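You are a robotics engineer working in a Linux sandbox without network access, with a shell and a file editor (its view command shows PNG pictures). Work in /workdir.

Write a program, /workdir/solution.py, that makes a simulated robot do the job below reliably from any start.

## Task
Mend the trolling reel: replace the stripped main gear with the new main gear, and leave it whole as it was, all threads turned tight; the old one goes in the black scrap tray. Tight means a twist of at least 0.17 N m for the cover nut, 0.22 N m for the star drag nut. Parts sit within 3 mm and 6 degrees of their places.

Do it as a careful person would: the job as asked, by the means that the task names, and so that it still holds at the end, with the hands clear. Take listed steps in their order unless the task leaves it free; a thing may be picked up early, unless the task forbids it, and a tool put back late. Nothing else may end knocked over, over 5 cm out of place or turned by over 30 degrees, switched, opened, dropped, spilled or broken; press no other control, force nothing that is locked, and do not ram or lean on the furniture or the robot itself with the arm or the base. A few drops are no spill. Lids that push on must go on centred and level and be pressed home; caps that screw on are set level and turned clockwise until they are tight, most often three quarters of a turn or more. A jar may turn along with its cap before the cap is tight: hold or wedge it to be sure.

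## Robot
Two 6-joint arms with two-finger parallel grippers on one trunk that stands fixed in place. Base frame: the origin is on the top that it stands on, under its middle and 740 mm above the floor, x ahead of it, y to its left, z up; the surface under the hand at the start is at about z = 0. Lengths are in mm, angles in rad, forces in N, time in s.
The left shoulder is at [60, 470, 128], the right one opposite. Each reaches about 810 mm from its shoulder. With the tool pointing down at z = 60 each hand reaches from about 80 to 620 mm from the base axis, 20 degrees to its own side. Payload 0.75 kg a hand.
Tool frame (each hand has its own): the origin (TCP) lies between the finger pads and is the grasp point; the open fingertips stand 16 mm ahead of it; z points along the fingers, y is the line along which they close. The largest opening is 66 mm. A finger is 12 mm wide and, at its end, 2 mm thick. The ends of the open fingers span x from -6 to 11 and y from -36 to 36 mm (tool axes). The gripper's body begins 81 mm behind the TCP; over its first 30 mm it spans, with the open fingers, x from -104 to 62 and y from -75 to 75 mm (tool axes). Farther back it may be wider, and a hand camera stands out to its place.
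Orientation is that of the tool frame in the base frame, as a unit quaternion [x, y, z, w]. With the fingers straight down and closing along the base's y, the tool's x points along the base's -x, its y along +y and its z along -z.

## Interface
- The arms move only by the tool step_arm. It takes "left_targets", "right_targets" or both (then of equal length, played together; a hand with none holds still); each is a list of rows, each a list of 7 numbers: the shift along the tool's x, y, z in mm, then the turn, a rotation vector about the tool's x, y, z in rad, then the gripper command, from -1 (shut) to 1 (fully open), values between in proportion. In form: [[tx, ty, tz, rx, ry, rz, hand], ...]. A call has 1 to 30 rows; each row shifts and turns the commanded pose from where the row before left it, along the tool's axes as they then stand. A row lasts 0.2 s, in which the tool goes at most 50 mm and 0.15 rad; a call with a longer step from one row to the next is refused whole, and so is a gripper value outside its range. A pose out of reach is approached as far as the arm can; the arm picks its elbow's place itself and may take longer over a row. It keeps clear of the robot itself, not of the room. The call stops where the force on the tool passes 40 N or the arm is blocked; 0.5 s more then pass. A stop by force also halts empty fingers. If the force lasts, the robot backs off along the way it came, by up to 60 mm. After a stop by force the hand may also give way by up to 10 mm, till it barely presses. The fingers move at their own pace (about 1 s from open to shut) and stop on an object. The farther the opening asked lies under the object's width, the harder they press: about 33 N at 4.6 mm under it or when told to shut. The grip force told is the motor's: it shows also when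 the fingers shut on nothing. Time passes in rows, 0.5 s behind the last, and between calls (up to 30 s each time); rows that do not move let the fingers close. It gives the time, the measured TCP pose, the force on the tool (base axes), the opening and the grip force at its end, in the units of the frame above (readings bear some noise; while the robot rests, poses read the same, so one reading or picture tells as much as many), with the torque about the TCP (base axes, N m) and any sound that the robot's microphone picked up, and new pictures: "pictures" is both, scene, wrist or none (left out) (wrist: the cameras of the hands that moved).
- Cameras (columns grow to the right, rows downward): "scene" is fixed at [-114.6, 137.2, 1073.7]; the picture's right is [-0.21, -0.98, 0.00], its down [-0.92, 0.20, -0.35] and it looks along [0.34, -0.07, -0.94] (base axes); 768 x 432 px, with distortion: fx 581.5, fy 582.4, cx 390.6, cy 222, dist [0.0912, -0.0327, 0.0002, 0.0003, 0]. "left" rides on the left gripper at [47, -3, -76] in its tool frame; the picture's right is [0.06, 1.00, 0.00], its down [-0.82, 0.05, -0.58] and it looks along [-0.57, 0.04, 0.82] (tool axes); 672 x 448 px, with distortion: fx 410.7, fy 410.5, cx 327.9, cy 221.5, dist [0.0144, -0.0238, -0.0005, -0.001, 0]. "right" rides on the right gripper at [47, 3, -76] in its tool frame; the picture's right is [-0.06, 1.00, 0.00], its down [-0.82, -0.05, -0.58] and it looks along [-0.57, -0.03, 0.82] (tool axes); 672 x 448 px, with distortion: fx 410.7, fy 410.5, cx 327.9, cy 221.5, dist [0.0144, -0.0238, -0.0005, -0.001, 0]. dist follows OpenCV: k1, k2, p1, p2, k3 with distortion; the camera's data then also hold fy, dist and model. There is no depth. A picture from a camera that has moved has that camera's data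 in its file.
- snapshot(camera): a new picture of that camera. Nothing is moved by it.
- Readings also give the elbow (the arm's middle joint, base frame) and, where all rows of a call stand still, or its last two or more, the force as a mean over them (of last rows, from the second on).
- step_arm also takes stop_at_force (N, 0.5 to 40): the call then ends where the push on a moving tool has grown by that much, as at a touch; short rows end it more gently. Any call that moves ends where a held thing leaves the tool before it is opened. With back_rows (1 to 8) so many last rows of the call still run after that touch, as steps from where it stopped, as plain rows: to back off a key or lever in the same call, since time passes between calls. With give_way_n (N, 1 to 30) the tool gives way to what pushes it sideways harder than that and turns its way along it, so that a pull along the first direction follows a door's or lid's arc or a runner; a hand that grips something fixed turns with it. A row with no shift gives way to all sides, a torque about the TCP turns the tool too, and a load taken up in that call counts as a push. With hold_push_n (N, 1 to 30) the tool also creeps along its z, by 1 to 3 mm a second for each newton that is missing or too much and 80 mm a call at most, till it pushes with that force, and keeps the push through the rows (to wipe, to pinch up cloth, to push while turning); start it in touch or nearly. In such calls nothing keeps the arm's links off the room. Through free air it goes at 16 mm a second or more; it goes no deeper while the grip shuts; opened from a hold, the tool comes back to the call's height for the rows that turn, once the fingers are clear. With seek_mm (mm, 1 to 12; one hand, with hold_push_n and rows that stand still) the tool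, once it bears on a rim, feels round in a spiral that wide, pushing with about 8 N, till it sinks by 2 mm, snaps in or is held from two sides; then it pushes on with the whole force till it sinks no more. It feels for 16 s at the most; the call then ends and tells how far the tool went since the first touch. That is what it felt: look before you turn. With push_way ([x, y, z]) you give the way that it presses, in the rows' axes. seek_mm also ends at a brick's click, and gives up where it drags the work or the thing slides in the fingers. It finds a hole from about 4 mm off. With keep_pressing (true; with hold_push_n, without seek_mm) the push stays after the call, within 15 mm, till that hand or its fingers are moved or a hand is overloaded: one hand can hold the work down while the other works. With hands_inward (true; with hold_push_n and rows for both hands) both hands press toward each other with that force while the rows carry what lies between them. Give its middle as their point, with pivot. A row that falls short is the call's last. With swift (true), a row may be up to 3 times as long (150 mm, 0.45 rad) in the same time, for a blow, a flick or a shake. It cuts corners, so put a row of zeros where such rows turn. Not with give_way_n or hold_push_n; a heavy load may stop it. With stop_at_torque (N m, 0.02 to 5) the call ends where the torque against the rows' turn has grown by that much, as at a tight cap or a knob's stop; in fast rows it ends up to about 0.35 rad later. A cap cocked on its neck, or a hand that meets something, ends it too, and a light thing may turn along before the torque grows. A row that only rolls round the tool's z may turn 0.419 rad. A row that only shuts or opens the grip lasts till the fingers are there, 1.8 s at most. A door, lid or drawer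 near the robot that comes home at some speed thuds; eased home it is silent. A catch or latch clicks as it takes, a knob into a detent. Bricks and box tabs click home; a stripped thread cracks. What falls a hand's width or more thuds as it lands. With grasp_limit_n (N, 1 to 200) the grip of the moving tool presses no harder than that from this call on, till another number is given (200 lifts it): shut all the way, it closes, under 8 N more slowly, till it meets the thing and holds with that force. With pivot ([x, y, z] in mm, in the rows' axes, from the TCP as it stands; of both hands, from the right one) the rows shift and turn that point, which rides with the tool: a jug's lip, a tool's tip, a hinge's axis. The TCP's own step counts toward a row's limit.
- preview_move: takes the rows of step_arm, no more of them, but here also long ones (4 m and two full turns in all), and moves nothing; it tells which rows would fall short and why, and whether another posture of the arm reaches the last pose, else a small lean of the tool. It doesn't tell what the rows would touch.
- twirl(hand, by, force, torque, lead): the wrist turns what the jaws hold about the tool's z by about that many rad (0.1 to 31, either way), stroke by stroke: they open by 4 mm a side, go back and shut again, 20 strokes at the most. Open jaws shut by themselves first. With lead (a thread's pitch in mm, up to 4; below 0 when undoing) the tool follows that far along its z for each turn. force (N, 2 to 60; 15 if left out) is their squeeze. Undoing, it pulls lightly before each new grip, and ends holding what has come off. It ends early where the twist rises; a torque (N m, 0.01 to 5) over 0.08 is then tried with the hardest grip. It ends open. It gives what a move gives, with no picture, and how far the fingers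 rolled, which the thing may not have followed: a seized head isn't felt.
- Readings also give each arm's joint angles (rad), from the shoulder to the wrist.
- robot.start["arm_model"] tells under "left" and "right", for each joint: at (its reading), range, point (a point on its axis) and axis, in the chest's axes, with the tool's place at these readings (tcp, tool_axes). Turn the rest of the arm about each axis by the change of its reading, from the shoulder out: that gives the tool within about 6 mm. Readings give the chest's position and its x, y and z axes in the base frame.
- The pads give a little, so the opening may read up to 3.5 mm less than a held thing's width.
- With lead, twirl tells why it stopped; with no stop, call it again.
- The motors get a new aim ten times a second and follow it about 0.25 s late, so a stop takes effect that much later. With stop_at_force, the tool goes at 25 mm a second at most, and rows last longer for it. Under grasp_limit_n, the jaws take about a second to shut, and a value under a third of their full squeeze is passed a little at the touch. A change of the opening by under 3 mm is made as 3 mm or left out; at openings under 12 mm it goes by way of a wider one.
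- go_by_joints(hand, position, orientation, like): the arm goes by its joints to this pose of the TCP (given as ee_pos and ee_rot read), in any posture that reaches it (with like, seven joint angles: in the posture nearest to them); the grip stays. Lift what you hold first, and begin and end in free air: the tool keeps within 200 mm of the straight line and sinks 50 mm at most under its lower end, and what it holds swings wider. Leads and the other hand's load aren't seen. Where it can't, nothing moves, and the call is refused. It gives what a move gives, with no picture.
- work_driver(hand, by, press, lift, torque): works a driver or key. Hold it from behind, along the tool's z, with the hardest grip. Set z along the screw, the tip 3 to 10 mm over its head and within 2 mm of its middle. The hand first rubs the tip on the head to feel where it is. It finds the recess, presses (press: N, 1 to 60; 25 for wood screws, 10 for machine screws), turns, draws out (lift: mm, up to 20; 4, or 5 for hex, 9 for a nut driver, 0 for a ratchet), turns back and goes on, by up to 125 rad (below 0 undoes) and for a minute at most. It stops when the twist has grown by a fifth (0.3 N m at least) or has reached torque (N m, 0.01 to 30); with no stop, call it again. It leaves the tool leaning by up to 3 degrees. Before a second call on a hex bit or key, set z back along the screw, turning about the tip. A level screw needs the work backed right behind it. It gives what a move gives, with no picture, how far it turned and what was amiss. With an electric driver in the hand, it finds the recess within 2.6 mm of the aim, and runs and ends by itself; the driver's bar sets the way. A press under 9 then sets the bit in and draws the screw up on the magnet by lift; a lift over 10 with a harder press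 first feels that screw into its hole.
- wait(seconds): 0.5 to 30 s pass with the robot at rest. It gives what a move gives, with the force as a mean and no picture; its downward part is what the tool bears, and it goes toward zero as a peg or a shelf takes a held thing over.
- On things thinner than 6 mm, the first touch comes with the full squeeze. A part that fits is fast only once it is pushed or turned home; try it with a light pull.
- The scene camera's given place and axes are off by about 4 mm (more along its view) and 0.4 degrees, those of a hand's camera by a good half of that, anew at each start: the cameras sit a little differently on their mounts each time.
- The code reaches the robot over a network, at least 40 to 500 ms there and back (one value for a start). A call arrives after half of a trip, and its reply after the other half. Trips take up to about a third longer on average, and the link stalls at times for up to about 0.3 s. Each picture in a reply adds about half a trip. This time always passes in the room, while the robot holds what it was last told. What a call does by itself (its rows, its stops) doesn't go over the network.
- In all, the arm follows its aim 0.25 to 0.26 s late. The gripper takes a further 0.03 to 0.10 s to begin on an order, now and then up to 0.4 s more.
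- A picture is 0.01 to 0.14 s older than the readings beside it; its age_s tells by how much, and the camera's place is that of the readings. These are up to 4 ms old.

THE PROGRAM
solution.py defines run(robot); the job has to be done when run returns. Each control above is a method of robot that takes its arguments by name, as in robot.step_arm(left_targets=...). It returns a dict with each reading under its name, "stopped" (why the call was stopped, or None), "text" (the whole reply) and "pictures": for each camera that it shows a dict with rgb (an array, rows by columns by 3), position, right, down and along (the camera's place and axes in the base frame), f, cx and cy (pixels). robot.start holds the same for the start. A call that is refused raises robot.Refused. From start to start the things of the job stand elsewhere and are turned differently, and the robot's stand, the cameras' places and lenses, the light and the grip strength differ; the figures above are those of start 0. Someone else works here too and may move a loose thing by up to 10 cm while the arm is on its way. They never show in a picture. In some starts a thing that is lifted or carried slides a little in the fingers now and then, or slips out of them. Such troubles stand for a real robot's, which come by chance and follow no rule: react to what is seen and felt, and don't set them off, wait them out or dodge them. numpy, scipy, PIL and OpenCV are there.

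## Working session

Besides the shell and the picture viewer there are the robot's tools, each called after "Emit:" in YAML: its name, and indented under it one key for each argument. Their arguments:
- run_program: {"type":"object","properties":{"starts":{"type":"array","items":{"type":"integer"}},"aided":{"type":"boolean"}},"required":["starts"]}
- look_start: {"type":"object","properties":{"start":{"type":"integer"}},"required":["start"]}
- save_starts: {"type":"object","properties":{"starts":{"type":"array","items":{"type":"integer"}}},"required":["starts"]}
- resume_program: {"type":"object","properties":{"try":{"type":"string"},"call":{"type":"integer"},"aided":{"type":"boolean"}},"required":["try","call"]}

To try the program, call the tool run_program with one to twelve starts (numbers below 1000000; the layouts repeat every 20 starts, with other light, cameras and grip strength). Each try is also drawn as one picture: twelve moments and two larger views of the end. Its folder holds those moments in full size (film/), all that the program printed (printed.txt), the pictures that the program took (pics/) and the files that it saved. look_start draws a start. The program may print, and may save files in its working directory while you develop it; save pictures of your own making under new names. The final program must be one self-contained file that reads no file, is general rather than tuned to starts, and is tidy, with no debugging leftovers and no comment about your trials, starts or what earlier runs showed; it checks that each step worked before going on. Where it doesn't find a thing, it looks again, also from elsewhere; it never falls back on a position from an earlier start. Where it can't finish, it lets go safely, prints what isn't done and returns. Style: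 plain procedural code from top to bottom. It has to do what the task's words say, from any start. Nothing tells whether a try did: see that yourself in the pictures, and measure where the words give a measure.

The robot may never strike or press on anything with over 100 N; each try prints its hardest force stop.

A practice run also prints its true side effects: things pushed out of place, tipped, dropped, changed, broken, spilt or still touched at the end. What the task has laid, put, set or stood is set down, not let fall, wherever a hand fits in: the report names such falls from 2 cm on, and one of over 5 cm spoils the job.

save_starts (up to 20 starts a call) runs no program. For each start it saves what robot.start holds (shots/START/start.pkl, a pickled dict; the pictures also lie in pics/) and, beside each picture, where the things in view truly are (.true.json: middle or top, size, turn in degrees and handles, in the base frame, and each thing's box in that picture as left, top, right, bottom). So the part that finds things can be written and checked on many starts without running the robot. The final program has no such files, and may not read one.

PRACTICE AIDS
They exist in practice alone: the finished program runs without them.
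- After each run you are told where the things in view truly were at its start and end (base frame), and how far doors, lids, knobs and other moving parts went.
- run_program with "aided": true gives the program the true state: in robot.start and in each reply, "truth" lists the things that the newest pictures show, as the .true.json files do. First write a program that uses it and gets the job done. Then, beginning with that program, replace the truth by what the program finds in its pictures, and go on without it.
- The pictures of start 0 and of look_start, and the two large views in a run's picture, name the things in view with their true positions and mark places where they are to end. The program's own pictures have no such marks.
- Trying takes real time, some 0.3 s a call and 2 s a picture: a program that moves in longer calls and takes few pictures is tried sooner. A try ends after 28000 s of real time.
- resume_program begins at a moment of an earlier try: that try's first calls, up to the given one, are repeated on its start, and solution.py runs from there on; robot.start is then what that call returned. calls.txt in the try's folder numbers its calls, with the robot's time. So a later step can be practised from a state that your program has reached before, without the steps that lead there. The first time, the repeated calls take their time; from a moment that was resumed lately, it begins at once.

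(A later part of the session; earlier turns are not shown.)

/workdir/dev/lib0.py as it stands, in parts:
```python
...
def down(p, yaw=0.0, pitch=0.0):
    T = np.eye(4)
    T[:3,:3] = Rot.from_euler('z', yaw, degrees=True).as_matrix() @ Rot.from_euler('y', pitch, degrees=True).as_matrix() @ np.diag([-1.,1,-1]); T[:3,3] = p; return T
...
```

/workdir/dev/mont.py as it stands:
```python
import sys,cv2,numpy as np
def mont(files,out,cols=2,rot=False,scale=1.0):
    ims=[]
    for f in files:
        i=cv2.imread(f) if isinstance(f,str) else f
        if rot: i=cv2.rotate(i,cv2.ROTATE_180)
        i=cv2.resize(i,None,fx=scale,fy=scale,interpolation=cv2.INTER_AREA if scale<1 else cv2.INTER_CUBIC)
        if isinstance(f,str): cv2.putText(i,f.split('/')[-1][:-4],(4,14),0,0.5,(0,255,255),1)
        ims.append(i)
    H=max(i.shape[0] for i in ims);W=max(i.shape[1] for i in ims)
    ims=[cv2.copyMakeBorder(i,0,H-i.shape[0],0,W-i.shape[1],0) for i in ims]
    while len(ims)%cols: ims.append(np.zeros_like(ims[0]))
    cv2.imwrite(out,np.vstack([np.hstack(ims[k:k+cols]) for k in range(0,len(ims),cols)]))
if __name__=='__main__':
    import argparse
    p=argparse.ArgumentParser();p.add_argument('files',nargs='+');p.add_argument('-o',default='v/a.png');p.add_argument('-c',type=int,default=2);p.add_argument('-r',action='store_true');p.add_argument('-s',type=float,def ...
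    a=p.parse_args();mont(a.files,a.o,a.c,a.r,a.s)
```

```bash
cd /workdir; cat $(ls -d runs/*|tail -1)/printed.txt | paste - - | sed 's/w=65.9 gf=0.. stop=None//' | cut -c1-260
```

```text
a t=1.9 pos=[233.4 -40.6 249.6] F=[-2.9, -8.2, -3.0] M=[-0.1, 0.11, 0.0]  err=[-2.6 -2.6 -0.4] rerr=[-0.62  0.02 -0.23]	       [1.189, 0.405, 0.0, 0.932, -0.003, 1.813, 0.492]
hold t=2.9 pos=[233.8 -40.1 249.8] F=[-2.1, -6.5, -1.9] M=[-0.11, 0.1, -0.01]  err=[-2.2 -2.1 -0.2] rerr=[-0.47 -0.05 -0.23]	       [1.189, 0.407, 0.0, 0.93, -0.003, 1.813, 0.492]
hold t=3.9 pos=[233.5 -39.9 249.9] F=[-2.5, -5.3, -1.2] M=[-0.11, 0.13, -0.01]  err=[-2.5 -1.9 -0.1] rerr=[-0.43 -0.16 -0.23]	       [1.189, 0.407, 0.0, 0.929, -0.003, 1.813, 0.492]
hold t=4.9 pos=[233.6 -39.8 250. ] F=[-1.8, -4.8, -2.1] M=[-0.13, 0.11, 0.02]  err=[-2.4 -1.8  0. ] rerr=[-0.43 -0.16 -0.23]	       [1.189, 0.407, 0.0, 0.929, -0.003, 1.813, 0.492]
wait t=8.7 pos=[233.8 -39.4 250. ] F=[-2.1, -4.5, -1.9] M=[-0.11, 0.13, 0.04]  err=[-2.2 -1.4  0. ] rerr=[-0.43 -0.16 -0.23]	+0 t=9.6 pos=[233.8 -39.4 250. ] F=[-3.3, -8.1, -3.3] M=[0.0, 0.02, -0.03] w=65.9 gf=0.2 stop=None err=[-3.2 -1.4  0. ] rerr=[-0.43 -0.
       [1.189, 0.408, 0.0, 0.927, -0.005, 1.812, 0.489]	+0 t=10.6 pos=[234.8 -39.6 250.3] F=[-3.2, -9.3, -4.9] M=[0.09, 0.04, 0.02]  err=[-3.2 -1.6  0.3] rerr=[-0.32 -0.12 -0.01]
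       [1.187, 0.408, 0.0, 0.925, -0.005, 1.812, 0.487]	+0 t=11.7 pos=[235.7 -38.4 250.2] F=[-4.2, -8.9, -5.1] M=[0.18, 0.01, 0.0]  err=[-3.3 -0.4  0.2] rerr=[-0.18 -0.19  0.13]
       [1.187, 0.414, 0.0, 0.918, -0.005, 1.813, 0.485]	+0 t=12.7 pos=[237.8 -39.  250.3] F=[-2.6, -5.2, -2.4] M=[0.04, 0.06, 0.03]  err=[-2.2 -1.   0.3] rerr=[-0.18 -0.19  0.13]
       [1.182, 0.415, 0.0, 0.915, -0.005, 1.813, 0.48]	+0 t=13.6 pos=[239.  -38.2 250.4] F=[-3.6, -9.2, -4.8] M=[0.21, -0.07, -0.03]  err=[-2.  -0.2  0.4] rerr=[-0.18 -0.19  0.13]
       [1.18, 0.419, 0.0, 0.908, -0.005, 1.817, 0.478]	+0 t=14.6 pos=[239.4 -38.  249.4] F=[-3.8, -9.4, -5.3] M=[0.16, -0.03, -0.01]  err=[-2.6  0.  -0.6] rerr=[-0.18 -0.19  0.13]
       [1.178, 0.422, 0.0, 0.906, -0.005, 1.817, 0.478]	-0 t=15.6 pos=[239.5 -37.9 249.5] F=[-1.7, -5.2, -2.3] M=[0.09, -0.01, 0.0]  err=[-1.5  0.1 -0.5] rerr=[-0.18 -0.19  0.13]
       [1.178, 0.422, 0.0, 0.906, -0.005, 1.817, 0.478]	-0 t=16.5 pos=[239.6 -37.9 249.5] F=[-3.0, -4.7, -1.9] M=[0.07, 0.01, 0.04]  err=[-0.4  0.1 -0.5] rerr=[-0.18 -0.19  0.13]
       [1.178, 0.422, 0.0, 0.904, -0.005, 1.817, 0.478]	-0 t=17.5 pos=[239.6 -38.  249.5] F=[-2.0, -6.5, -3.7] M=[0.27, -0.05, 0.05]  err=[ 0.6  0.  -0.5] rerr=[-0.28 -0.23  0.13]
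       [1.178, 0.422, 0.0, 0.904, -0.005, 1.819, 0.478]	-0 t=18.5 pos=[238.9 -37.7 249.5] F=[0.3, 0.4, 2.0] M=[-0.04, 0.05, 0.02]  err=[ 0.9  0.3 -0.5] rerr=[-0.28 -0.23 -0.01]
       [1.18, 0.424, 0.0, 0.904, -0.005, 1.819, 0.48]	-0 t=19.5 pos=[238.3 -37.3 249.6] F=[0.7, 3.7, 1.9] M=[0.02, 0.04, -0.02]  err=[ 1.3  0.7 -0.4] rerr=[-0.43 -0.16 -0.01]
       [1.182, 0.424, 0.0, 0.904, -0.005, 1.819, 0.482]	-0 t=20.5 pos=[237.7 -37.5 248.3] F=[2.1, 4.8, 3.6] M=[-0.19, 0.09, -0.04]  err=[ 1.7  0.5 -1.7] rerr=[-0.54 -0.2  -0.01]
       [1.183, 0.424, 0.0, 0.909, -0.005, 1.817, 0.483]	-0 t=21.5 pos=[237.  -37.2 248.2] F=[3.7, 5.6, 4.0] M=[-0.12, 0.06, 0.0]  err=[ 2.   0.8 -1.8] rerr=[-0.58 -0.09 -0.01]
       [1.185, 0.424, 0.0, 0.909, -0.005, 1.817, 0.485]	-0 t=22.4 pos=[235.1 -36.8 247.6] F=[2.7, 6.5, 4.5] M=[-0.12, 0.09, 0.01]  err=[ 1.1  1.2 -2.4] rerr=[-0.62  0.02 -0.01]
       [1.189, 0.422, 0.0, 0.911, -0.005, 1.817, 0.489]	-0 t=23.4 pos=[234.9 -36.7 246.4] F=[3.3, 6.9, 4.2] M=[-0.13, 0.1, 0.06]  err=[ 1.9  1.3 -3.6] rerr=[-0.69 -0.13 -0.01]
       [1.19, 0.422, 0.0, 0.916, -0.005, 1.815, 0.49]	-0 t=24.4 pos=[234.2 -37.1 244.1] F=[2.6, 8.0, 5.2] M=[-0.14, 0.1, 0.05]  err=[ 2.2  0.9 -5.9] rerr=[-0.98  0.01 -0.01]
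       [1.19, 0.422, 0.0, 0.923, -0.005, 1.812, 0.49]	++0 t=25.4 pos=[234.2 -37.2 244.1] F=[1.0, 3.5, 0.5] M=[-0.1, 0.05, 0.02]  err=[ 0.2  0.8 -5.9] rerr=[-0.98  0.01 -0.01]
       [1.19, 0.422, 0.0, 0.925, -0.005, 1.812, 0.49]	++0 t=26.4 pos=[235.3 -37.7 244.5] F=[0.2, -0.9, -1.2] M=[-0.01, 0.03, -0.01]  err=[-0.7  0.3 -5.5] rerr=[-0.98  0.01 -0.01]
       [1.189, 0.422, 0.0, 0.925, -0.005, 1.812, 0.487]	+1 t=27.4 pos=[235.6 -37.6 244.9] F=[-2.5, -5.4, -4.8] M=[0.1, 0.0, -0.03]  err=[-0.4 -0.6 -5.1] rerr=[-0.72 -0.02 -0.01]
       [1.189, 0.422, 0.0, 0.923, -0.005, 1.812, 0.487]	+1 t=28.3 pos=[235.5 -36.7 247.9] F=[-3.8, -8.4, -4.9] M=[0.19, -0.04, 0.06]  err=[-0.5 -0.7 -2.1] rerr=[-0.54 -0.2  -0.01]
       [1.189, 0.422, 0.0, 0.913, -0.005, 1.815, 0.487]	+1 t=29.3 pos=[235.7 -36.4 249.9] F=[-2.7, -8.8, -5.4] M=[0.2, -0.06, 0.0]  err=[-0.3 -1.4 -0.1] rerr=[-0.28 -0.23 -0.01]
       [1.189, 0.422, 0.0, 0.906, -0.005, 1.817, 0.487]	+1 t=30.3 pos=[236.2 -35.  249.9] F=[-4.0, -10.0, -5.2] M=[0.21, -0.03, 0.01]  err=[ 0.2 -1.  -0.1] rerr=[-0.28 -0.23 -0.01]
       [1.189, 0.429, 0.0, 0.894, -0.005, 1.822, 0.489]	+1 t=31.3 pos=[236.2 -35.  250. ] F=[-3.6, -9.3, -4.6] M=[0.21, -0.07, 0.02]  err=[ 0.2 -2.   0. ] rerr=[-0.28 -0.23 -0.01]
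       [1.189, 0.429, 0.0, 0.892, -0.005, 1.822, 0.489]	+1 t=32.3 pos=[236.6 -34.1 250. ] F=[-4.4, -9.0, -4.8] M=[0.21, -0.08, 0.02]  err=[ 0.6 -2.1  0. ] rerr=[-0.28 -0.23 -0.01]
       [1.189, 0.435, 0.0, 0.883, -0.005, 1.826, 0.489]	-1 t=33.2 pos=[236.6 -34.  250. ] F=[0.6, 1.4, 2.3] M=[-0.11, 0.08, -0.01]  err=[ 0.6 -1.   0. ] rerr=[-0.28 -0.23 -0.01]
       [1.189, 0.436, 0.0, 0.883, -0.005, 1.827, 0.489]	-1 t=34.2 pos=[236.7 -34.2 248.5] F=[2.6, 5.5, 3.5] M=[-0.22, 0.13, 0.0]  err=[ 0.7 -0.2 -1.5] rerr=[-0.54 -0.2  -0.01]
       [1.189, 0.436, 0.0, 0.888, -0.005, 1.824, 0.489]	-1 t=35.2 pos=[236.7 -34.4 248.1] F=[2.0, 6.5, 3.6] M=[-0.18, 0.05, -0.02]  err=[ 0.7  0.6 -1.9] rerr=[-0.54 -0.2  -0.01]
       [1.189, 0.436, 0.0, 0.89, -0.005, 1.824, 0.489]	-1 t=36.2 pos=[236.3 -35.  246.6] F=[3.8, 7.1, 4.6] M=[-0.2, 0.09, 0.03]  err=[ 0.3  1.  -3.4] rerr=[-0.72 -0.02 -0.01]
       [1.189, 0.436, 0.0, 0.895, -0.005, 1.824, 0.489]	-1 t=37.2 pos=[236.3 -34.9 244.4] F=[3.3, 8.3, 4.5] M=[-0.2, 0.11, -0.01]  err=[ 0.3  2.1 -5.6] rerr=[-0.87  0.05 -0.01]
       [1.189, 0.435, 0.0, 0.902, -0.005, 1.82, 0.489]	-1 t=38.2 pos=[236.  -35.5 241.9] F=[4.8, 10.7, 4.8] M=[-0.2, 0.09, 0.01]  err=[ 0.   2.5 -8.1] rerr=[-1.27  0.15 -0.01]
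       [1.189, 0.435, 0.0, 0.911, -0.005, 1.817, 0.487]	-1 t=39.1 pos=[236.4 -35.8 241.8] F=[4.8, 11.3, 3.5] M=[-0.13, 0.09, -0.02]  err=[ 0.4  3.2 -8.2] rerr=[-1.27  0.15 -0.01]
       [1.187, 0.435, 0.0, 0.913, -0.005, 1.817, 0.487]	-1 t=40.1 pos=[235.8 -37.1 240.3] F=[4.8, 12.5, 4.6] M=[-0.16, 0.1, 0.02]  err=[-0.2  2.9 -9.7] rerr=[-1.31  0.25 -0.01]
       [1.187, 0.428, 0.0, 0.927, -0.005, 1.81, 0.487]	-1 t=41.1 pos=[236.3 -38.4 240.8] F=[4.1, 11.6, 5.5] M=[-0.19, 0.09, 0.01]  err=[ 0.3  2.6 -9.2] rerr=[-1.31  0.25 -0.01]
       [1.185, 0.424, 0.0, 0.934, -0.005, 1.808, 0.485]	-1 t=42.1 pos=[235.9 -39.4 241.2] F=[5.2, 12.1, 4.0] M=[-0.2, 0.08, -0.02]  err=[-0.1  2.6 -8.8] rerr=[-1.31  0.25 -0.01]
       [1.185, 0.419, 0.0, 0.941, -0.005, 1.806, 0.485]	++1 t=43.1 pos=[235.9 -39.3 241.7] F=[-1.7, -2.2, -4.1] M=[0.13, -0.07, 0.01]  err=[-0.1  0.7 -8.3] rerr=[-1.27  0.15 -0.01]
       [1.185, 0.419, 0.0, 0.939, -0.005, 1.806, 0.485]	++1 t=44.0 pos=[236.3 -38.3 246. ] F=[-2.5, -6.2, -6.1] M=[0.2, -0.05, -0.01]  err=[ 0.3 -0.3 -4. ] rerr=[-0.69 -0.13 -0.01]
       [1.185, 0.417, 0.0, 0.925, -0.005, 1.81, 0.485]	+2 t=45.0 pos=[236.  -38.7 246.5] F=[-2.0, -5.8, -4.7] M=[0.23, -0.1, 0.0]  err=[ 0.  -0.7 -4.5] rerr=[-0.69 -0.13 -0.01]
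       [1.185, 0.417, 0.0, 0.923, -0.005, 1.813, 0.485]	+2 t=46.0 pos=[236.4 -38.6 249. ] F=[-3.2, -6.7, -3.9] M=[0.17, -0.06, 0.02]  err=[ 0.4 -0.6 -3. ] rerr=[-0.58 -0.09 -0.01]
       [1.185, 0.417, 0.0, 0.915, -0.005, 1.819, 0.485]	+2 t=47.1 pos=[236.1 -38.9 250.8] F=[-3.3, -6.7, -5.0] M=[0.17, -0.08, -0.03]  err=[ 0.1 -0.9 -2.2] rerr=[-0.54 -0.2  -0.01]
       [1.185, 0.417, 0.0, 0.909, -0.005, 1.824, 0.485]	+2 t=48.1 pos=[236.  -39.  251.8] F=[-2.0, -8.0, -4.7] M=[0.19, -0.03, -0.01]  err=[ 0.  -1.  -2.2] rerr=[-0.54 -0.2  -0.01]
       [1.185, 0.419, 0.0, 0.906, -0.005, 1.826, 0.485]	+2 t=49.1 pos=[236.  -39.2 253. ] F=[-3.1, -7.6, -4.9] M=[0.2, -0.12, -0.01]  err=[ 0.  -1.2 -2. ] rerr=[-0.54 -0.2  -0.01]
       [1.185, 0.419, 0.0, 0.901, -0.005, 1.829, 0.485]	+2 t=50.0 pos=[235.7 -39.2 254.6] F=[-2.9, -7.3, -5.4] M=[0.18, -0.08, 0.0]  err=[-0.3 -1.2 -1.4] rerr=[-0.43 -0.16 -0.01]
       [1.185, 0.419, 0.0, 0.895, -0.005, 1.834, 0.485]	-2 t=51.0 pos=[235.7 -39.2 254.7] F=[-0.8, -1.7, 0.7] M=[-0.13, 0.09, 0.01]  err=[-0.3 -1.2 -0.3] rerr=[-0.43 -0.16 -0.01]
       [1.185, 0.419, 0.0, 0.895, -0.005, 1.834, 0.485]	-2 t=52.0 pos=[235.9 -38.8 254.6] F=[0.3, 2.9, 3.4] M=[-0.15, 0.06, 0.0]  err=[-0.1 -0.8  0.6] rerr=[-0.28 -0.23 -0.01]
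       [1.185, 0.419, 0.0, 0.895, -0.005, 1.833, 0.485]	-2 t=53.0 pos=[235.9 -38.8 254.5] F=[1.3, 2.1, 2.2] M=[-0.17, 0.07, 0.02]  err=[-0.1 -0.8  1.5] rerr=[-0.28 -0.23 -0.01]
       [1.185, 0.419, 0.0, 0.895, -0.005, 1.833, 0.485]	-2 t=54.0 pos=[236.4 -38.3 252.7] F=[0.9, 3.1, 3.3] M=[-0.14, 0.07, -0.01]  err=[ 0.4 -0.3  0.7] rerr=[-0.28 -0.23 -0.01]
       [1.185, 0.419, 0.0, 0.901, -0.005, 1.826, 0.485]	-2 t=55.0 pos=[236.2 -38.1 251.7] F=[1.8, 4.5, 2.3] M=[-0.17, 0.11, 0.0]  err=[ 0.2 -0.1  0.7] rerr=[-0.28 -0.23 -0.01]
       [1.185, 0.419, 0.0, 0.904, -0.005, 1.822, 0.485]	-2 t=55.9 pos=[236.2 -38.3 250.4] F=[1.1, 2.1, 2.6] M=[-0.16, 0.06, 0.01]  err=[ 0.2 -0.3  0.4] rerr=[-0.54 -0.2  -0.01]
       [1.185, 0.419, 0.0, 0.909, -0.005, 1.82, 0.485]	-2 t=56.9 pos=[236.4 -37.8 249.1] F=[1.9, 5.0, 3.5] M=[-0.2, 0.1, 0.0]  err=[0.4 0.2 0.1] rerr=[-0.43 -0.16 -0.01]
       [1.185, 0.419, 0.0, 0.913, -0.005, 1.815, 0.485]	-2 t=57.9 pos=[236.3 -37.7 245.8] F=[3.3, 5.8, 4.2] M=[-0.2, 0.07, 0.03]  err=[ 0.3  0.3 -2.2] rerr=[-0.58 -0.09 -0.01]
       [1.185, 0.419, 0.0, 0.925, -0.005, 1.808, 0.485]	-2 t=58.9 pos=[236.5 -37.6 244.9] F=[1.3, 6.8, 4.5] M=[-0.18, 0.08, 0.02]  err=[ 0.5  0.4 -2.1] rerr=[-0.69 -0.13 -0.01]
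       [1.185, 0.419, 0.0, 0.929, -0.005, 1.805, 0.485]	-2 t=59.8 pos=[236.5 -37.6 244.7] F=[3.1, 6.8, 4.1] M=[-0.19, 0.1, 0.0]  err=[ 0.5  0.4 -1.3] rerr=[-0.69 -0.13 -0.01]
       [1.185, 0.419, 0.0, 0.929, -0.005, 1.803, 0.485]	++2 t=60.8 pos=[236.5 -37.6 244.5] F=[-0.9, -2.1, -2.4] M=[0.22, -0.1, -0.03]  err=[ 0.5  0.4 -3.5] rerr=[-0.69 -0.13 -0.01]
       [1.185, 0.419, 0.0, 0.93, -0.005, 1.803, 0.485]	++2 t=61.8 pos=[236.4 -38.3 246.6] F=[-3.0, -5.0, -5.2] M=[0.21, -0.06, 0.02]  err=[ 0.4 -0.3 -3.4] rerr=[-0.69 -0.13 -0.01]
       [1.185, 0.419, 0.0, 0.923, -0.005, 1.812, 0.485]	down t=62.8 pos=[237.1 -36.2 222.3] F=[4.6, 11.7, 3.5] M=[-0.14, 0.12, -0.02]  err=[ 1.1  1.8 -7.7] rerr=[-1.27  0.15  0.13]
       [1.185, 0.419, 0.0, 1.005, -0.005, 1.742, 0.485]	up t=63.8 pos=[236.4 -38.3 246.9] F=[-2.5, -5.7, -3.7] M=[0.16, -0.08, 0.0]  err=[ 0.4 -0.3 -3.1] rerr=[-0.69 -0.13 -0.01]
       [1.185, 0.417, 0.0, 0.923, -0.005, 1.812, 0.485]	down t=64.8 pos=[236.9 -36.6 223.1] F=[4.4, 11.2, 3.2] M=[-0.17, 0.08, 0.02]  err=[ 0.9  1.4 -6.9] rerr=[-1.38  0.11 -0.01]
       [1.185, 0.417, 0.0, 1.004, -0.005, 1.745, 0.485]	up t=65.8 pos=[236.3 -38.8 247.9] F=[-3.2, -5.9, -4.8] M=[0.2, -0.06, 0.02]  err=[ 0.3 -0.8 -2.1] rerr=[-0.69 -0.13 -0.01]
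       [1.185, 0.417, 0.0, 0.92, -0.005, 1.813, 0.485]	down t=66.7 pos=[237.1 -36.5 222.8] F=[4.6, 11.2, 3.3] M=[-0.15, 0.1, -0.01]  err=[ 1.1  1.5 -7.2] rerr=[-1.31  0.25 -0.01]
       [1.185, 0.417, 0.0, 1.005, -0.005, 1.744, 0.485]	up t=67.7 pos=[236.3 -38.4 245.9] F=[-3.0, -5.1, -4.3] M=[0.15, -0.1, 0.01]  err=[ 0.3 -0.4 -4.1] rerr=[-0.69 -0.13 -0.01]
       [1.185, 0.417, 0.0, 0.929, -0.005, 1.806, 0.485]	down t=70.5 pos=[237.  -36.7 221.4] F=[4.1, 10.2, 4.3] M=[-0.16, 0.11, 0.02]  err=[ 1.   1.3 -8.6] rerr=[-1.27  0.15 -0.01]
       [1.185, 0.415, 0.0, 1.011, -0.005, 1.737, 0.485]	up t=73.3 pos=[236.4 -38.4 247.5] F=[-3.2, -7.2, -4.9] M=[0.19, -0.03, -0.02]  err=[ 0.4 -0.4 -2.5] rerr=[-0.39 -0.26 -0.01]
       [1.185, 0.415, 0.0, 0.925, -0.005, 1.808, 0.485]	down sf t=75.1 pos=[236.2 -37.2 227.7] F=[-0.3, -2.5, -3.3] M=[0.19, -0.12, 0.0] w=65.9 gf=0.1 stop=stopped in row 1 (right hand): the force on the tool changed by as much as was asked; the commanded pose
       [1.185, 0.415, 0.0, 0.991, -0.003, 1.756, 0.485]	up sf t=76.7 pos=[235.5 -39.4 253.4] F=[-3.5, -7.4, -4.7] M=[0.25, 0.0, 0.0]  err=[-0.5 -1.4  3.4] rerr=[-0.36 -0.01 -0.01]
       [1.185, 0.415, 0.0, 0.906, -0.003, 1.827, 0.485]	clock: 76.7
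left_ee_pos: [300.4, 470.0, 325.1]	left_ee_rot: [-0.001, 1.0, 0.0, -0.007]
left_wrist_force: [0.3, 0.5, 0.3]	left_wrist_torque: [0.03, -0.03, 0.0]
left_grip_width: 65.9	left_finger_force: 0.0
left_joint angles: [0.0, -0.333, 0.0, 1.585, 0.0, 1.904, 0.0]	left_elbow: [18.2, 469.9, 431.1]
right_ee_pos: [235.5, -39.4, 253.4]	right_ee_rot: [-0.342, 0.94, -0.003, -0.001]
right_wrist_force: [-3.5, -7.4, -4.7]	right_wrist_torque: [0.25, 0.0, 0.0]
right_grip_width: 65.9	right_finger_force: 0.1
right_joint angles: [1.185, 0.415, 0.0, 0.906, -0.003, 1.827, 0.485]	right_elbow: [125.9, -307.2, 379.0]
right joints allow a turn about the tool's z of: [2.443, -3.491]	chest position: [0.2, 0.1, 128.0]
chest axes: [[1.0, 0.0, 0.0], [0.0, 1.0, 0.0], [0.0, 0.0, 1.0]]	
```

```bash
cd /workdir; python3 dev/mont.py runs/002_start0/pics/00{7,9}_right.png -r -s 2 -c 1
```

```text
(no output)
```

View /workdir/v/a.png

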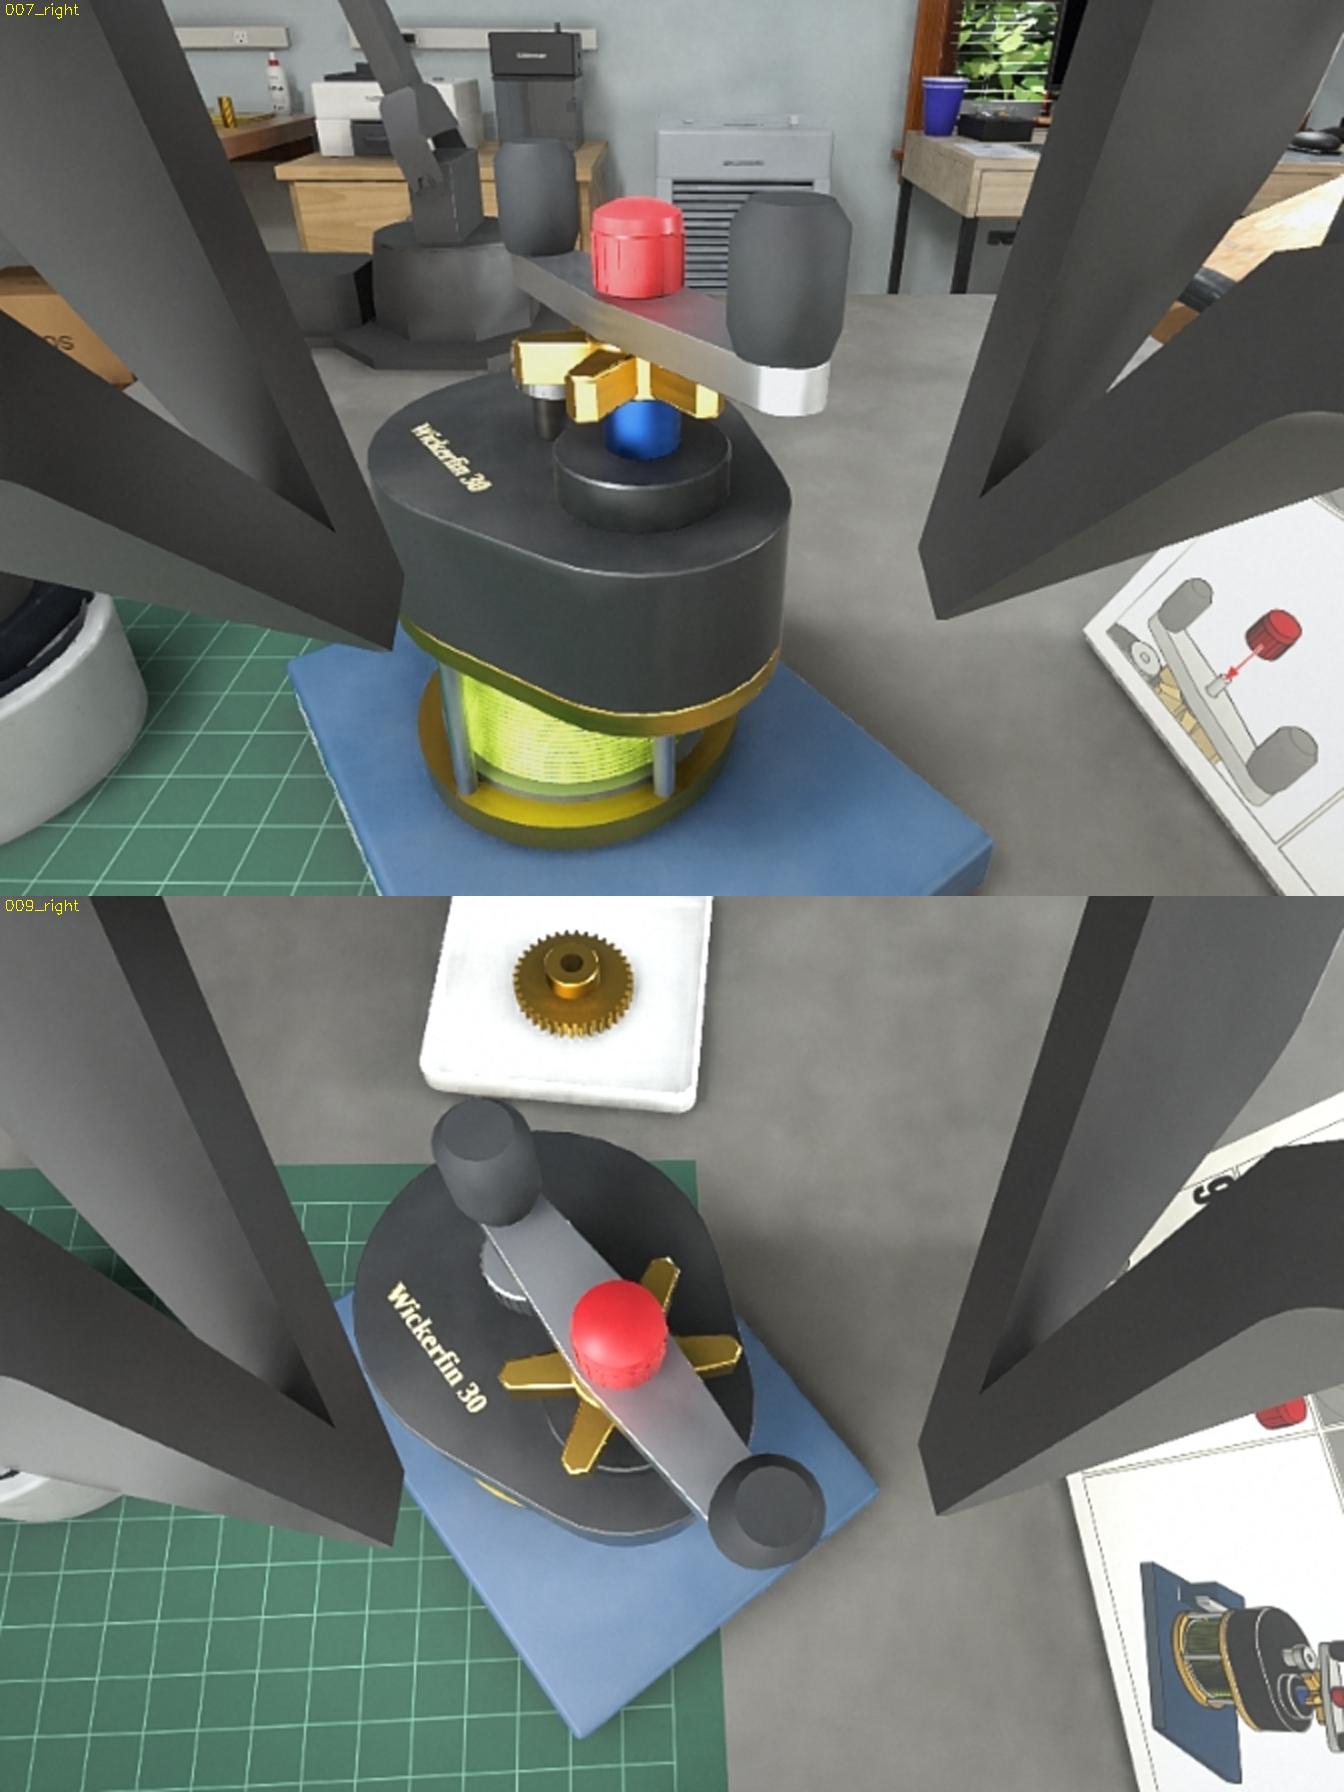

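```bash
cd /workdir; cat > dev/geo.py <<'EOF'
import numpy as np, cv2
from scipy.spatial import ConvexHull
from scipy.spatial.transform import Rotation as Rot


def frame(p=(0, 0, 0), yaw=0.0):
    T = np.eye(4)
    T[:2, :2] = [[np.cos(yaw), -np.sin(yaw)], [np.sin(yaw), np.cos(yaw)]]
    T[:3, 3] = p
    return T


def twist(v):
    T = np.eye(4)
    T[:3, :3] = Rot.from_rotvec(v[3:]).as_matrix()
    T[:3, 3] = v[:3]
    return T


def untwist(T):
    return np.r_[T[:3, 3], Rot.from_matrix(T[:3, :3]).as_rotvec()]


inv = np.linalg.inv


def apply(T, p):
    return np.asarray(p, float) @ T[:3, :3].T + T[:3, 3]


def ring(r, z, x=0.0, y=0.0, n=48):
    a = np.arange(n) * 2 * np.pi / n
    return np.c_[x + r * np.cos(a), y + r * np.sin(a), np.full(n, float(z))]


def solid(points, spacing=1.5, seen=True):
    points = np.asarray(points, float)
    hull = ConvexHull(points)
    eq = hull.equations
    rows = []
    for f, corners in enumerate(hull.simplices):
        for k, g in enumerate(hull.neighbors[f]):
            if seen and g > f and eq[f, :3] @ eq[g, :3] < 0.99999:
                a, b = points[np.delete(corners, k)]
                length = np.linalg.norm(b - a)
                n = max(1, round(length / spacing))
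                for s in (np.arange(n) + 0.5) / n:
                    rows.append(np.r_[a + s * (b - a), (b - a) / n, eq[f, :3], eq[g, :3], eq[f, :3] @ eq[g, :3] < 0.8])
    middle = (points.max(0) + points.min(0)) / 2
    return dict(points=points[hull.vertices], planes=np.unique(eq.round(6), axis=0), edges=np.reshape(rows, (-1, 13)),
                middle=middle, radius=np.linalg.norm(points - middle, axis=1).max())


def lathe(profile, x=0.0, y=0.0, **options):
    return solid(np.vstack([ring(r, z, x, y) for r, z in profile]), **options)


def prism(outline, z0, z1, **options):
    return solid([(x, y, z) for x, y in outline for z in (z0, z1)], **options)


def box(x0, x1, y0, y1, z0, z1, **options):
    return prism([(x0, y0), (x1, y0), (x1, y1), (x0, y1)], z0, z1, **options)


def mark(r, z, x=0.0, y=0.0):
    p = ring(r, z, x, y, 32)
    step = (np.roll(p, -1, 0) - np.roll(p, 1, 0)) / 2
    return dict(points=p, planes=None, edges=np.c_[p, step, np.tile([0, 0, 1, 0, 0, 1, 1], (32, 1))])


def project(cam, p):
    z = np.maximum(p[:, 2], 1.0)
    x, y = p[:, 0] / z, p[:, 1] / z
    k1, k2, p1, p2, k3 = cam['dist']
    r2 = np.minimum(x * x + y * y, 1.3)
    s = 1 + r2 * (k1 + r2 * (k2 + r2 * k3))
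    return np.c_[cam['f'] * (x * s + 2 * p1 * x * y + p2 * (r2 + 2 * x * x)) + cam['cx'],
                 cam['fy'] * (y * s + p1 * (r2 + 2 * y * y) + 2 * p2 * x * y) + cam['cy']]


def rays(cam, uv):
    K = np.array([[cam['f'], 0, cam['cx']], [0, cam['fy'], cam['cy']], [0, 0, 1]])
    xy = cv2.undistortPoints(np.reshape(uv, (-1, 1, 2)).astype(float), K, np.asarray(cam['dist'], float))[:, 0]
    return np.c_[xy, np.ones(len(xy))]


def camera_pose(pic):
    T = np.eye(4)
    T[:3, :3] = Rot.from_matrix(np.c_[pic['right'], pic['down'], pic['along']]).as_matrix()
    T[:3, 3] = pic['position']
    return T


def depth_along(items, d, shrink=0.0):
    """items: (solids, pose in the camera's frame). Least multiple of each ray d at which it meets a solid."""
    best = np.full(len(d), np.inf)
    for solids, T in items:
        eye, way = inv(T)[:3, 3], d @ T[:3, :3]
        unit = way / np.linalg.norm(way, axis=1, keepdims=True)
        for s in solids:
            if s['planes'] is None:
                continue
            off = s['middle'] - eye
            near = np.flatnonzero(off @ off - np.maximum(unit @ off, 0) ** 2 < s['radius'] ** 2)
            gap = -(s['planes'][:, :3] @ eye + s['planes'][:, 3]) - shrink
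            rate = way[near] @ s['planes'][:, :3].T
            t = gap / np.where(np.abs(rate) < 1e-9, 1e-9, rate)
            enter = np.where(rate < -1e-9, t, 0).max(1, initial=0)
            leave = np.where(rate >= -1e-9, t, np.inf).min(1, initial=np.inf)
            best[near] = np.minimum(best[near], np.where(enter < leave, enter, np.inf))
    return best


def visible_edges(cam, solids, T, others=(), margin=3):
    """Points and steps (own frame) of the edges of solids at T that the camera sees."""
    e = np.vstack([s['edges'] for s in solids])
    view = inv(T)[:3, 3] - e[:, :3]
    a, b = (view * e[:, 6:9]).sum(1) > 0, (view * e[:, 9:12]).sum(1) > 0
    e = e[(a != b) | (a & (e[:, 12] > 0))]
    p = apply(T, e[:, :3])
    uv = project(cam, p)
    H, W = cam['rgb'].shape[:2]
    keep = (p[:, 2] > 20) & (uv > margin).all(1) & (uv < (W - 1 - margin, H - 1 - margin)).all(1)
    e, p = e[keep], p[keep]
    keep = depth_along([(solids, T), *others], p, 0.12) > 1
    return e[keep, :3], e[keep, 3:6]
EOF
cat > dev/util.py <<'EOF'
import json,cv2,numpy as np,glob,pickle
from geo import *
np.set_printoptions(precision=2, suppress=True, linewidth=170)
def load(f):
    f=f[:-4] if f.endswith('.png') else f
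    c=json.load(open(f+'.json')); c['rgb']=cv2.imread(f+'.png')[:,:,::-1].copy(); c['name']=f
    c.setdefault('fy',c['f']); c.setdefault('dist',[0]*5)
    return c
def overlay(cam,items,scale=2,rot=True,others=(),crop=None,gamma=1.0):
    im=cam['rgb'][:,:,::-1]
    if gamma!=1: im=(255*(im/255.)**gamma).astype(np.uint8)
    im=cv2.resize(im,None,fx=scale,fy=scale,interpolation=cv2.INTER_CUBIC)
    cols=[(0,255,255),(255,0,255),(255,255,0),(0,128,255),(0,255,0),(255,255,255)]
    for i,(s,T) in enumerate(items):
        p,_=visible_edges(cam,s,T,list(items[:i])+list(items[i+1:])+list(others))
        for u in project(cam,apply(T,p)):
            x,y=np.round((u+.5)*scale-.5).astype(int)
            if scale>=3: cv2.circle(im,(x,y),1,cols[i%6],-1)
            else: im[y,x]=cols[i%6]
    if crop is not None:
        x0,y0,x1,y1=[int(c*scale) for c in crop]; im=im[max(y0,0):y1,max(x0,0):x1]
    return cv2.rotate(im,cv2.ROTATE_180) if rot else im
EOF
cat > dev/t1.py <<'EOF'
from util import *
from mont import mont
def egg(r1,r2,z): return np.vstack([ring(r1,z,-10),ring(r2,z,30)])
S=[box(-100,100,-75,75,0,20,spacing=3), solid(np.vstack([egg(52,36,92),egg(52,36,130)])), solid(np.vstack([egg(52,36,86),egg(52,36,92)])), lathe([(19,130),(19,142)],30), lathe([(9,142),(9,158)],30), lathe([(9.5,180),(9.5,196),(7,198)],30),
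  lathe([(52,20),(52,26)],-10), lathe([(7,180),(9,185),(9,200),(7,205)],30+47), lathe([(7,180),(9,185),(9,200),(7,205)],30-47)]
R=frame((218,-14,0),np.radians(-55))
ims=[]
for k in (1,2,5,6,7,9):
    c=load(f'../runs/002_start0/pics/{k:03d}_right')
    ims.append(overlay(c,[(S,inv(camera_pose(c))@R)],1))
mont(ims,'../v/a.png')
EOF
cd dev; python3 t1.py
```

```text
(no output)
```

View /workdir/v/a.png

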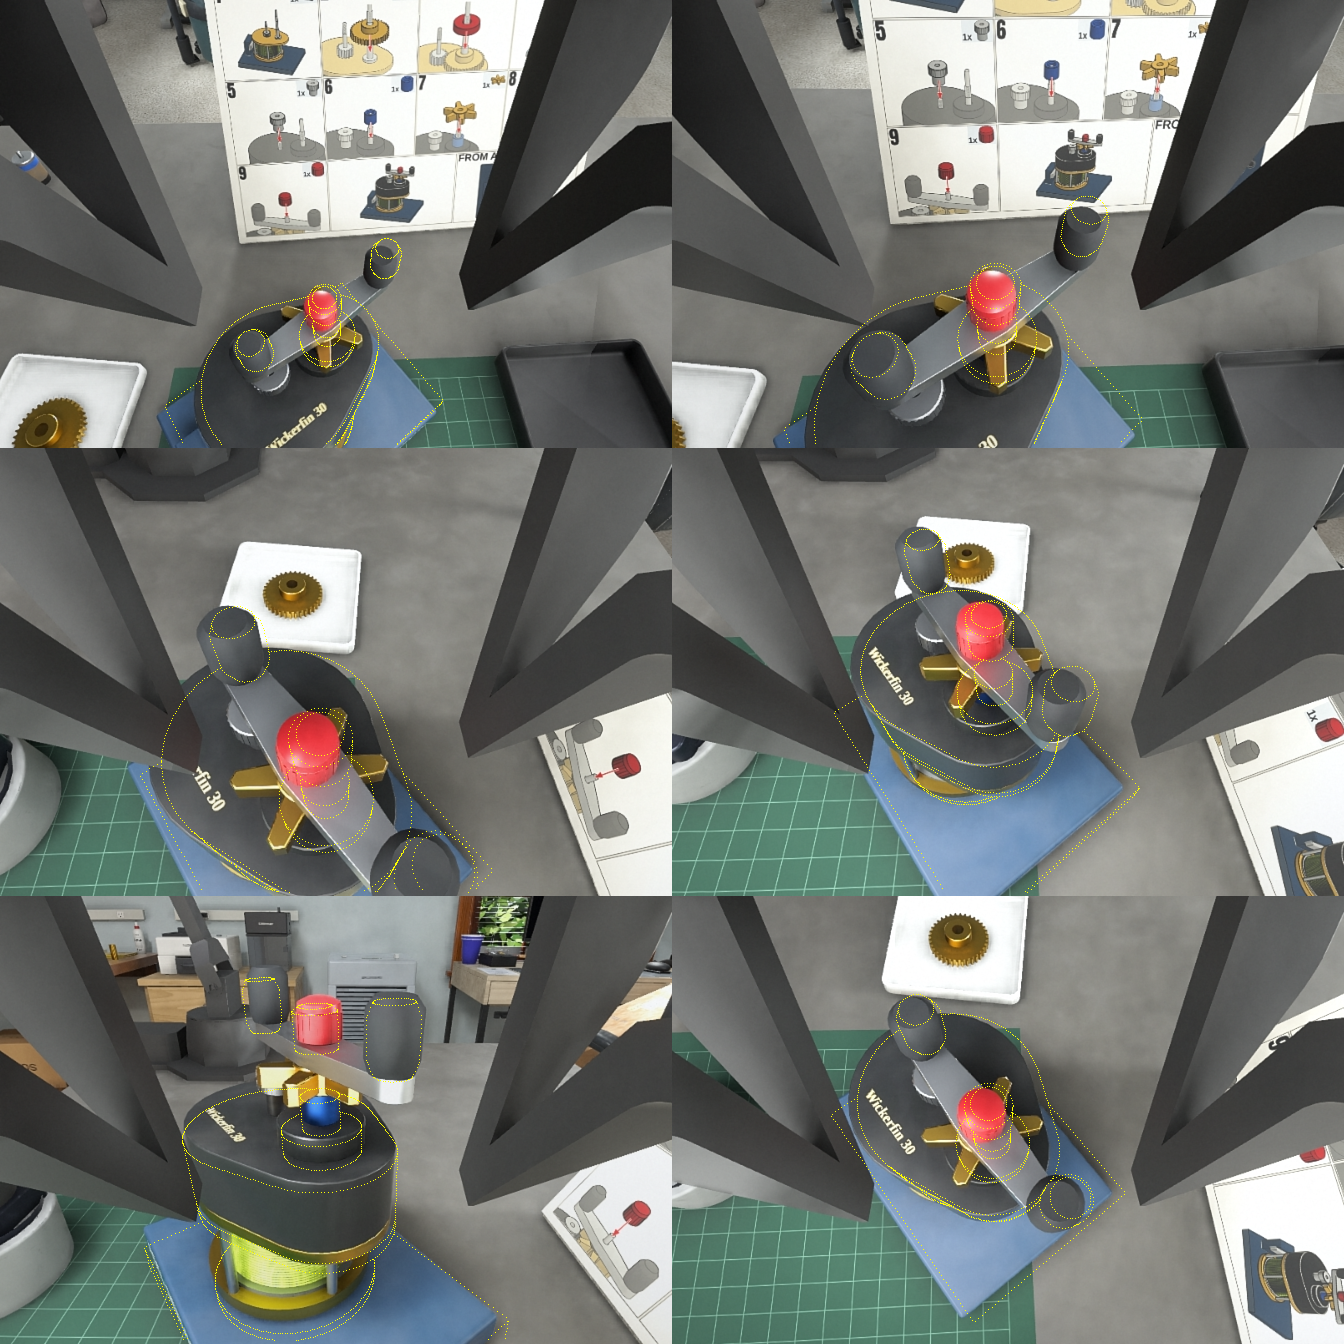

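```bash
cd /workdir/dev; cat > kin.py <<'EOF'
import numpy as np
from geo import *
JOINTS = [0, 1, 3, 4, 5, 6]

def chain_of(start, side):
    m = start['arm_model'][side]
    chest = np.eye(4)
    chest[:3, :3], chest[:3, 3] = np.transpose(start['chest axes']), start['chest position']
    tool = np.eye(4)
    tool[:3, :3], tool[:3, 3] = Rot.from_matrix(np.transpose(m['tool_axes'])).as_matrix(), m['tcp']
    axes = np.array(m['axis'])[JOINTS] @ chest[:3, :3].T
    return dict(at=np.array(m['at'])[JOINTS], range=np.array(m['range'])[JOINTS], tool=chest @ tool,
                points=apply(chest, np.array(m['point'])[JOINTS]), axes=axes / np.linalg.norm(axes, axis=1, keepdims=True))

def forward(chain, q):
    """The tool's pose at the joint angles q, and its Jacobian (shift of the TCP, turn) in the base frame."""
    T, points, axes = np.eye(4), [], []
    for point, axis, R in zip(chain['points'], chain['axes'], Rot.from_rotvec(chain['axes'] * (q - chain['at'])[:, None]).as_matrix()):
        points.append(apply(T, point))
        axes.append(T[:3, :3] @ axis)
        step = np.eye(4)
        step[:3, :3], step[:3, 3] = R, point - R @ point
        T = T @ step
    T = T @ chain['tool']
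    return T, np.c_[np.cross(axes, T[:3, 3] - np.array(points)), axes].T

def gap(A, B):
    """Shift and turn, in the base frame, that take pose A to pose B."""
    return np.r_[B[:3, 3] - A[:3, 3], Rot.from_matrix(B[:3, :3] @ A[:3, :3].T).as_rotvec()]

def inverse(chain, T, q):
    for _ in range(40):
        now, J = forward(chain, q)
        step = np.linalg.lstsq(J, gap(now, T), rcond=None)[0]
        q = q + step * min(1, 0.4 / (np.abs(step).max() + 1e-12))
        if np.abs(step).max() < 1e-6:
            break
    return q
EOF
cat > t2.py <<'EOF'
from util import *
from kin import *
from lib0 import down
for s in (0,3,17):
    d=pickle.load(open(f'../shots/{s}/start.pkl','rb'))
    for side in ('left','right'):
        ch=chain_of(d,side); 
        q=np.zeros(6); T,J=forward(ch,q); print(s,side,T[:3,3],Rot.from_matrix(T[:3,:3]).as_rotvec(), ch['at'])
d=pickle.load(open(f'../shots/0/start.pkl','rb')); ch=chain_of(d,'right')
print(forward(ch,np.array([1.185, 0.415, 0.906, -0.003, 1.827, 0.485]))[0][:3,3],[235.5, -39.4, 253.4])
print(forward(ch,np.array([1.3, 0.508, 0.435, -0.009, 2.199, 1.286]))[0][:3,3],[179.3, -45.8, 337.4])
for dist in (150,200,250,300,400,450,480,500,520,540,560,580):
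    row=[]
    for z in (20,120,200,240,260,280,300,320):
        q=inverse(ch,down((60+dist*.3,-470+dist*.954,z),72),ch['at'])
        ok=((q>ch['range'][:,0])&(q<ch['range'][:,1])).all() and np.abs(gap(forward(ch,q)[0],down((60+dist*.3,-470+dist*.954,z),72))).max()<.1
        row.append(f"{'ok ' if ok else 'NO '}{q[2]:.2f},{q[4]:.2f}")
    print(dist,row)
EOF
python3 t2.py
```

```text
0 left [119.67 470.1  927.82] [-0. -0. -0.] [ 0.   -0.33  1.59 -0.    1.9   0.  ]
0 right [ 119.69 -469.9   927.68] [-0. -0.  0.] [ 0.87  0.12  1.09 -0.    1.94  0.86]
3 left [119.43 470.03 927.74] [-0. -0. -0.] [1.05 0.37 0.72 0.   2.07 1.05]
3 right [ 119.55 -470.09  927.81] [ 0. -0.  0.] [ 0.87  0.16  1.04 -0.    1.96  0.87]
17 left [119.36 470.32 927.84] [ 0. -0. -0.] [1.06 0.42 0.64 0.   2.09 1.05]
17 right [ 119.31 -469.71  927.93] [-0. -0.  0.] [1.05 0.23 0.94 0.   1.99 1.04]
[235.69 -39.38 253.  ] [235.5, -39.4, 253.4]
[179.49 -45.67 337.63] [179.3, -45.8, 337.4]
150 ['ok 2.75,0.81', 'ok 2.51,1.30', 'ok 2.26,1.59', 'ok 2.12,1.72', 'ok 2.05,1.78', 'ok 1.97,1.84', 'ok 1.89,1.90', 'ok 1.81,1.96']
200 ['ok 2.59,0.78', 'ok 2.39,1.22', 'ok 2.16,1.51', 'ok 2.02,1.65', 'ok 1.95,1.71', 'ok 1.88,1.77', 'ok 1.80,1.84', 'ok 1.71,1.90']
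250 ['ok 2.43,0.79', 'ok 2.24,1.19', 'ok 2.03,1.47', 'ok 1.90,1.60', 'ok 1.83,1.67', 'ok 1.75,1.74', 'ok 1.67,1.80', 'ok 1.59,1.87']
300 ['ok 2.25,0.83', 'ok 2.08,1.18', 'ok 1.87,1.46', 'ok 1.75,1.59', 'ok 1.68,1.66', 'ok 1.60,1.72', 'ok 1.52,1.79', 'ok 1.43,1.86']
400 ['ok 1.85,0.96', 'ok 1.70,1.26', 'ok 1.49,1.51', 'ok 1.35,1.65', 'ok 1.28,1.72', 'ok 1.19,1.79', 'ok 1.09,1.87', 'ok 0.98,1.95']
450 ['ok 1.62,1.05', 'ok 1.46,1.34', 'ok 1.24,1.59', 'ok 1.08,1.73', 'ok 0.99,1.81', 'ok 0.88,1.89', 'ok 0.74,1.99', 'ok 0.55,2.11']
480 ['ok 1.46,1.12', 'ok 1.29,1.40', 'ok 1.05,1.66', 'ok 0.86,1.81', 'ok 0.74,1.90', 'ok 0.57,2.01', 'NO 0.12,2.27', 'NO 0.52,2.09']
500 ['ok 1.35,1.17', 'ok 1.17,1.45', 'ok 0.90,1.72', 'ok 0.67,1.89', 'ok 0.47,2.02', 'NO 0.53,2.01', 'NO 0.52,2.05', 'NO 0.46,2.10']
520 ['ok 1.22,1.23', 'ok 1.03,1.50', 'ok 0.70,1.80', 'NO 0.20,2.11', 'NO -0.19,2.34', 'NO 0.53,2.00', 'NO 0.46,2.06', 'NO 0.40,2.11']
540 ['ok 1.08,1.29', 'ok 0.86,1.58', 'ok 0.33,1.97', 'NO 0.59,1.90', 'NO 0.53,1.95', 'NO 0.46,2.01', 'NO 0.40,2.07', 'NO 0.34,2.13']
560 ['ok 0.91,1.37', 'ok 0.63,1.68', 'NO -0.14,2.19', 'NO 0.53,1.91', 'NO 0.47,1.97', 'NO 0.40,2.03', 'NO 0.33,2.09', 'NO 0.29,2.13']
580 ['ok 0.69,1.48', 'NO 0.26,1.86', 'NO -0.20,2.21', 'NO 0.47,1.93', 'NO 0.40,1.99', 'NO 0.33,2.05', 'NO 0.29,2.09', 'NO 0.29,2.12']
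```

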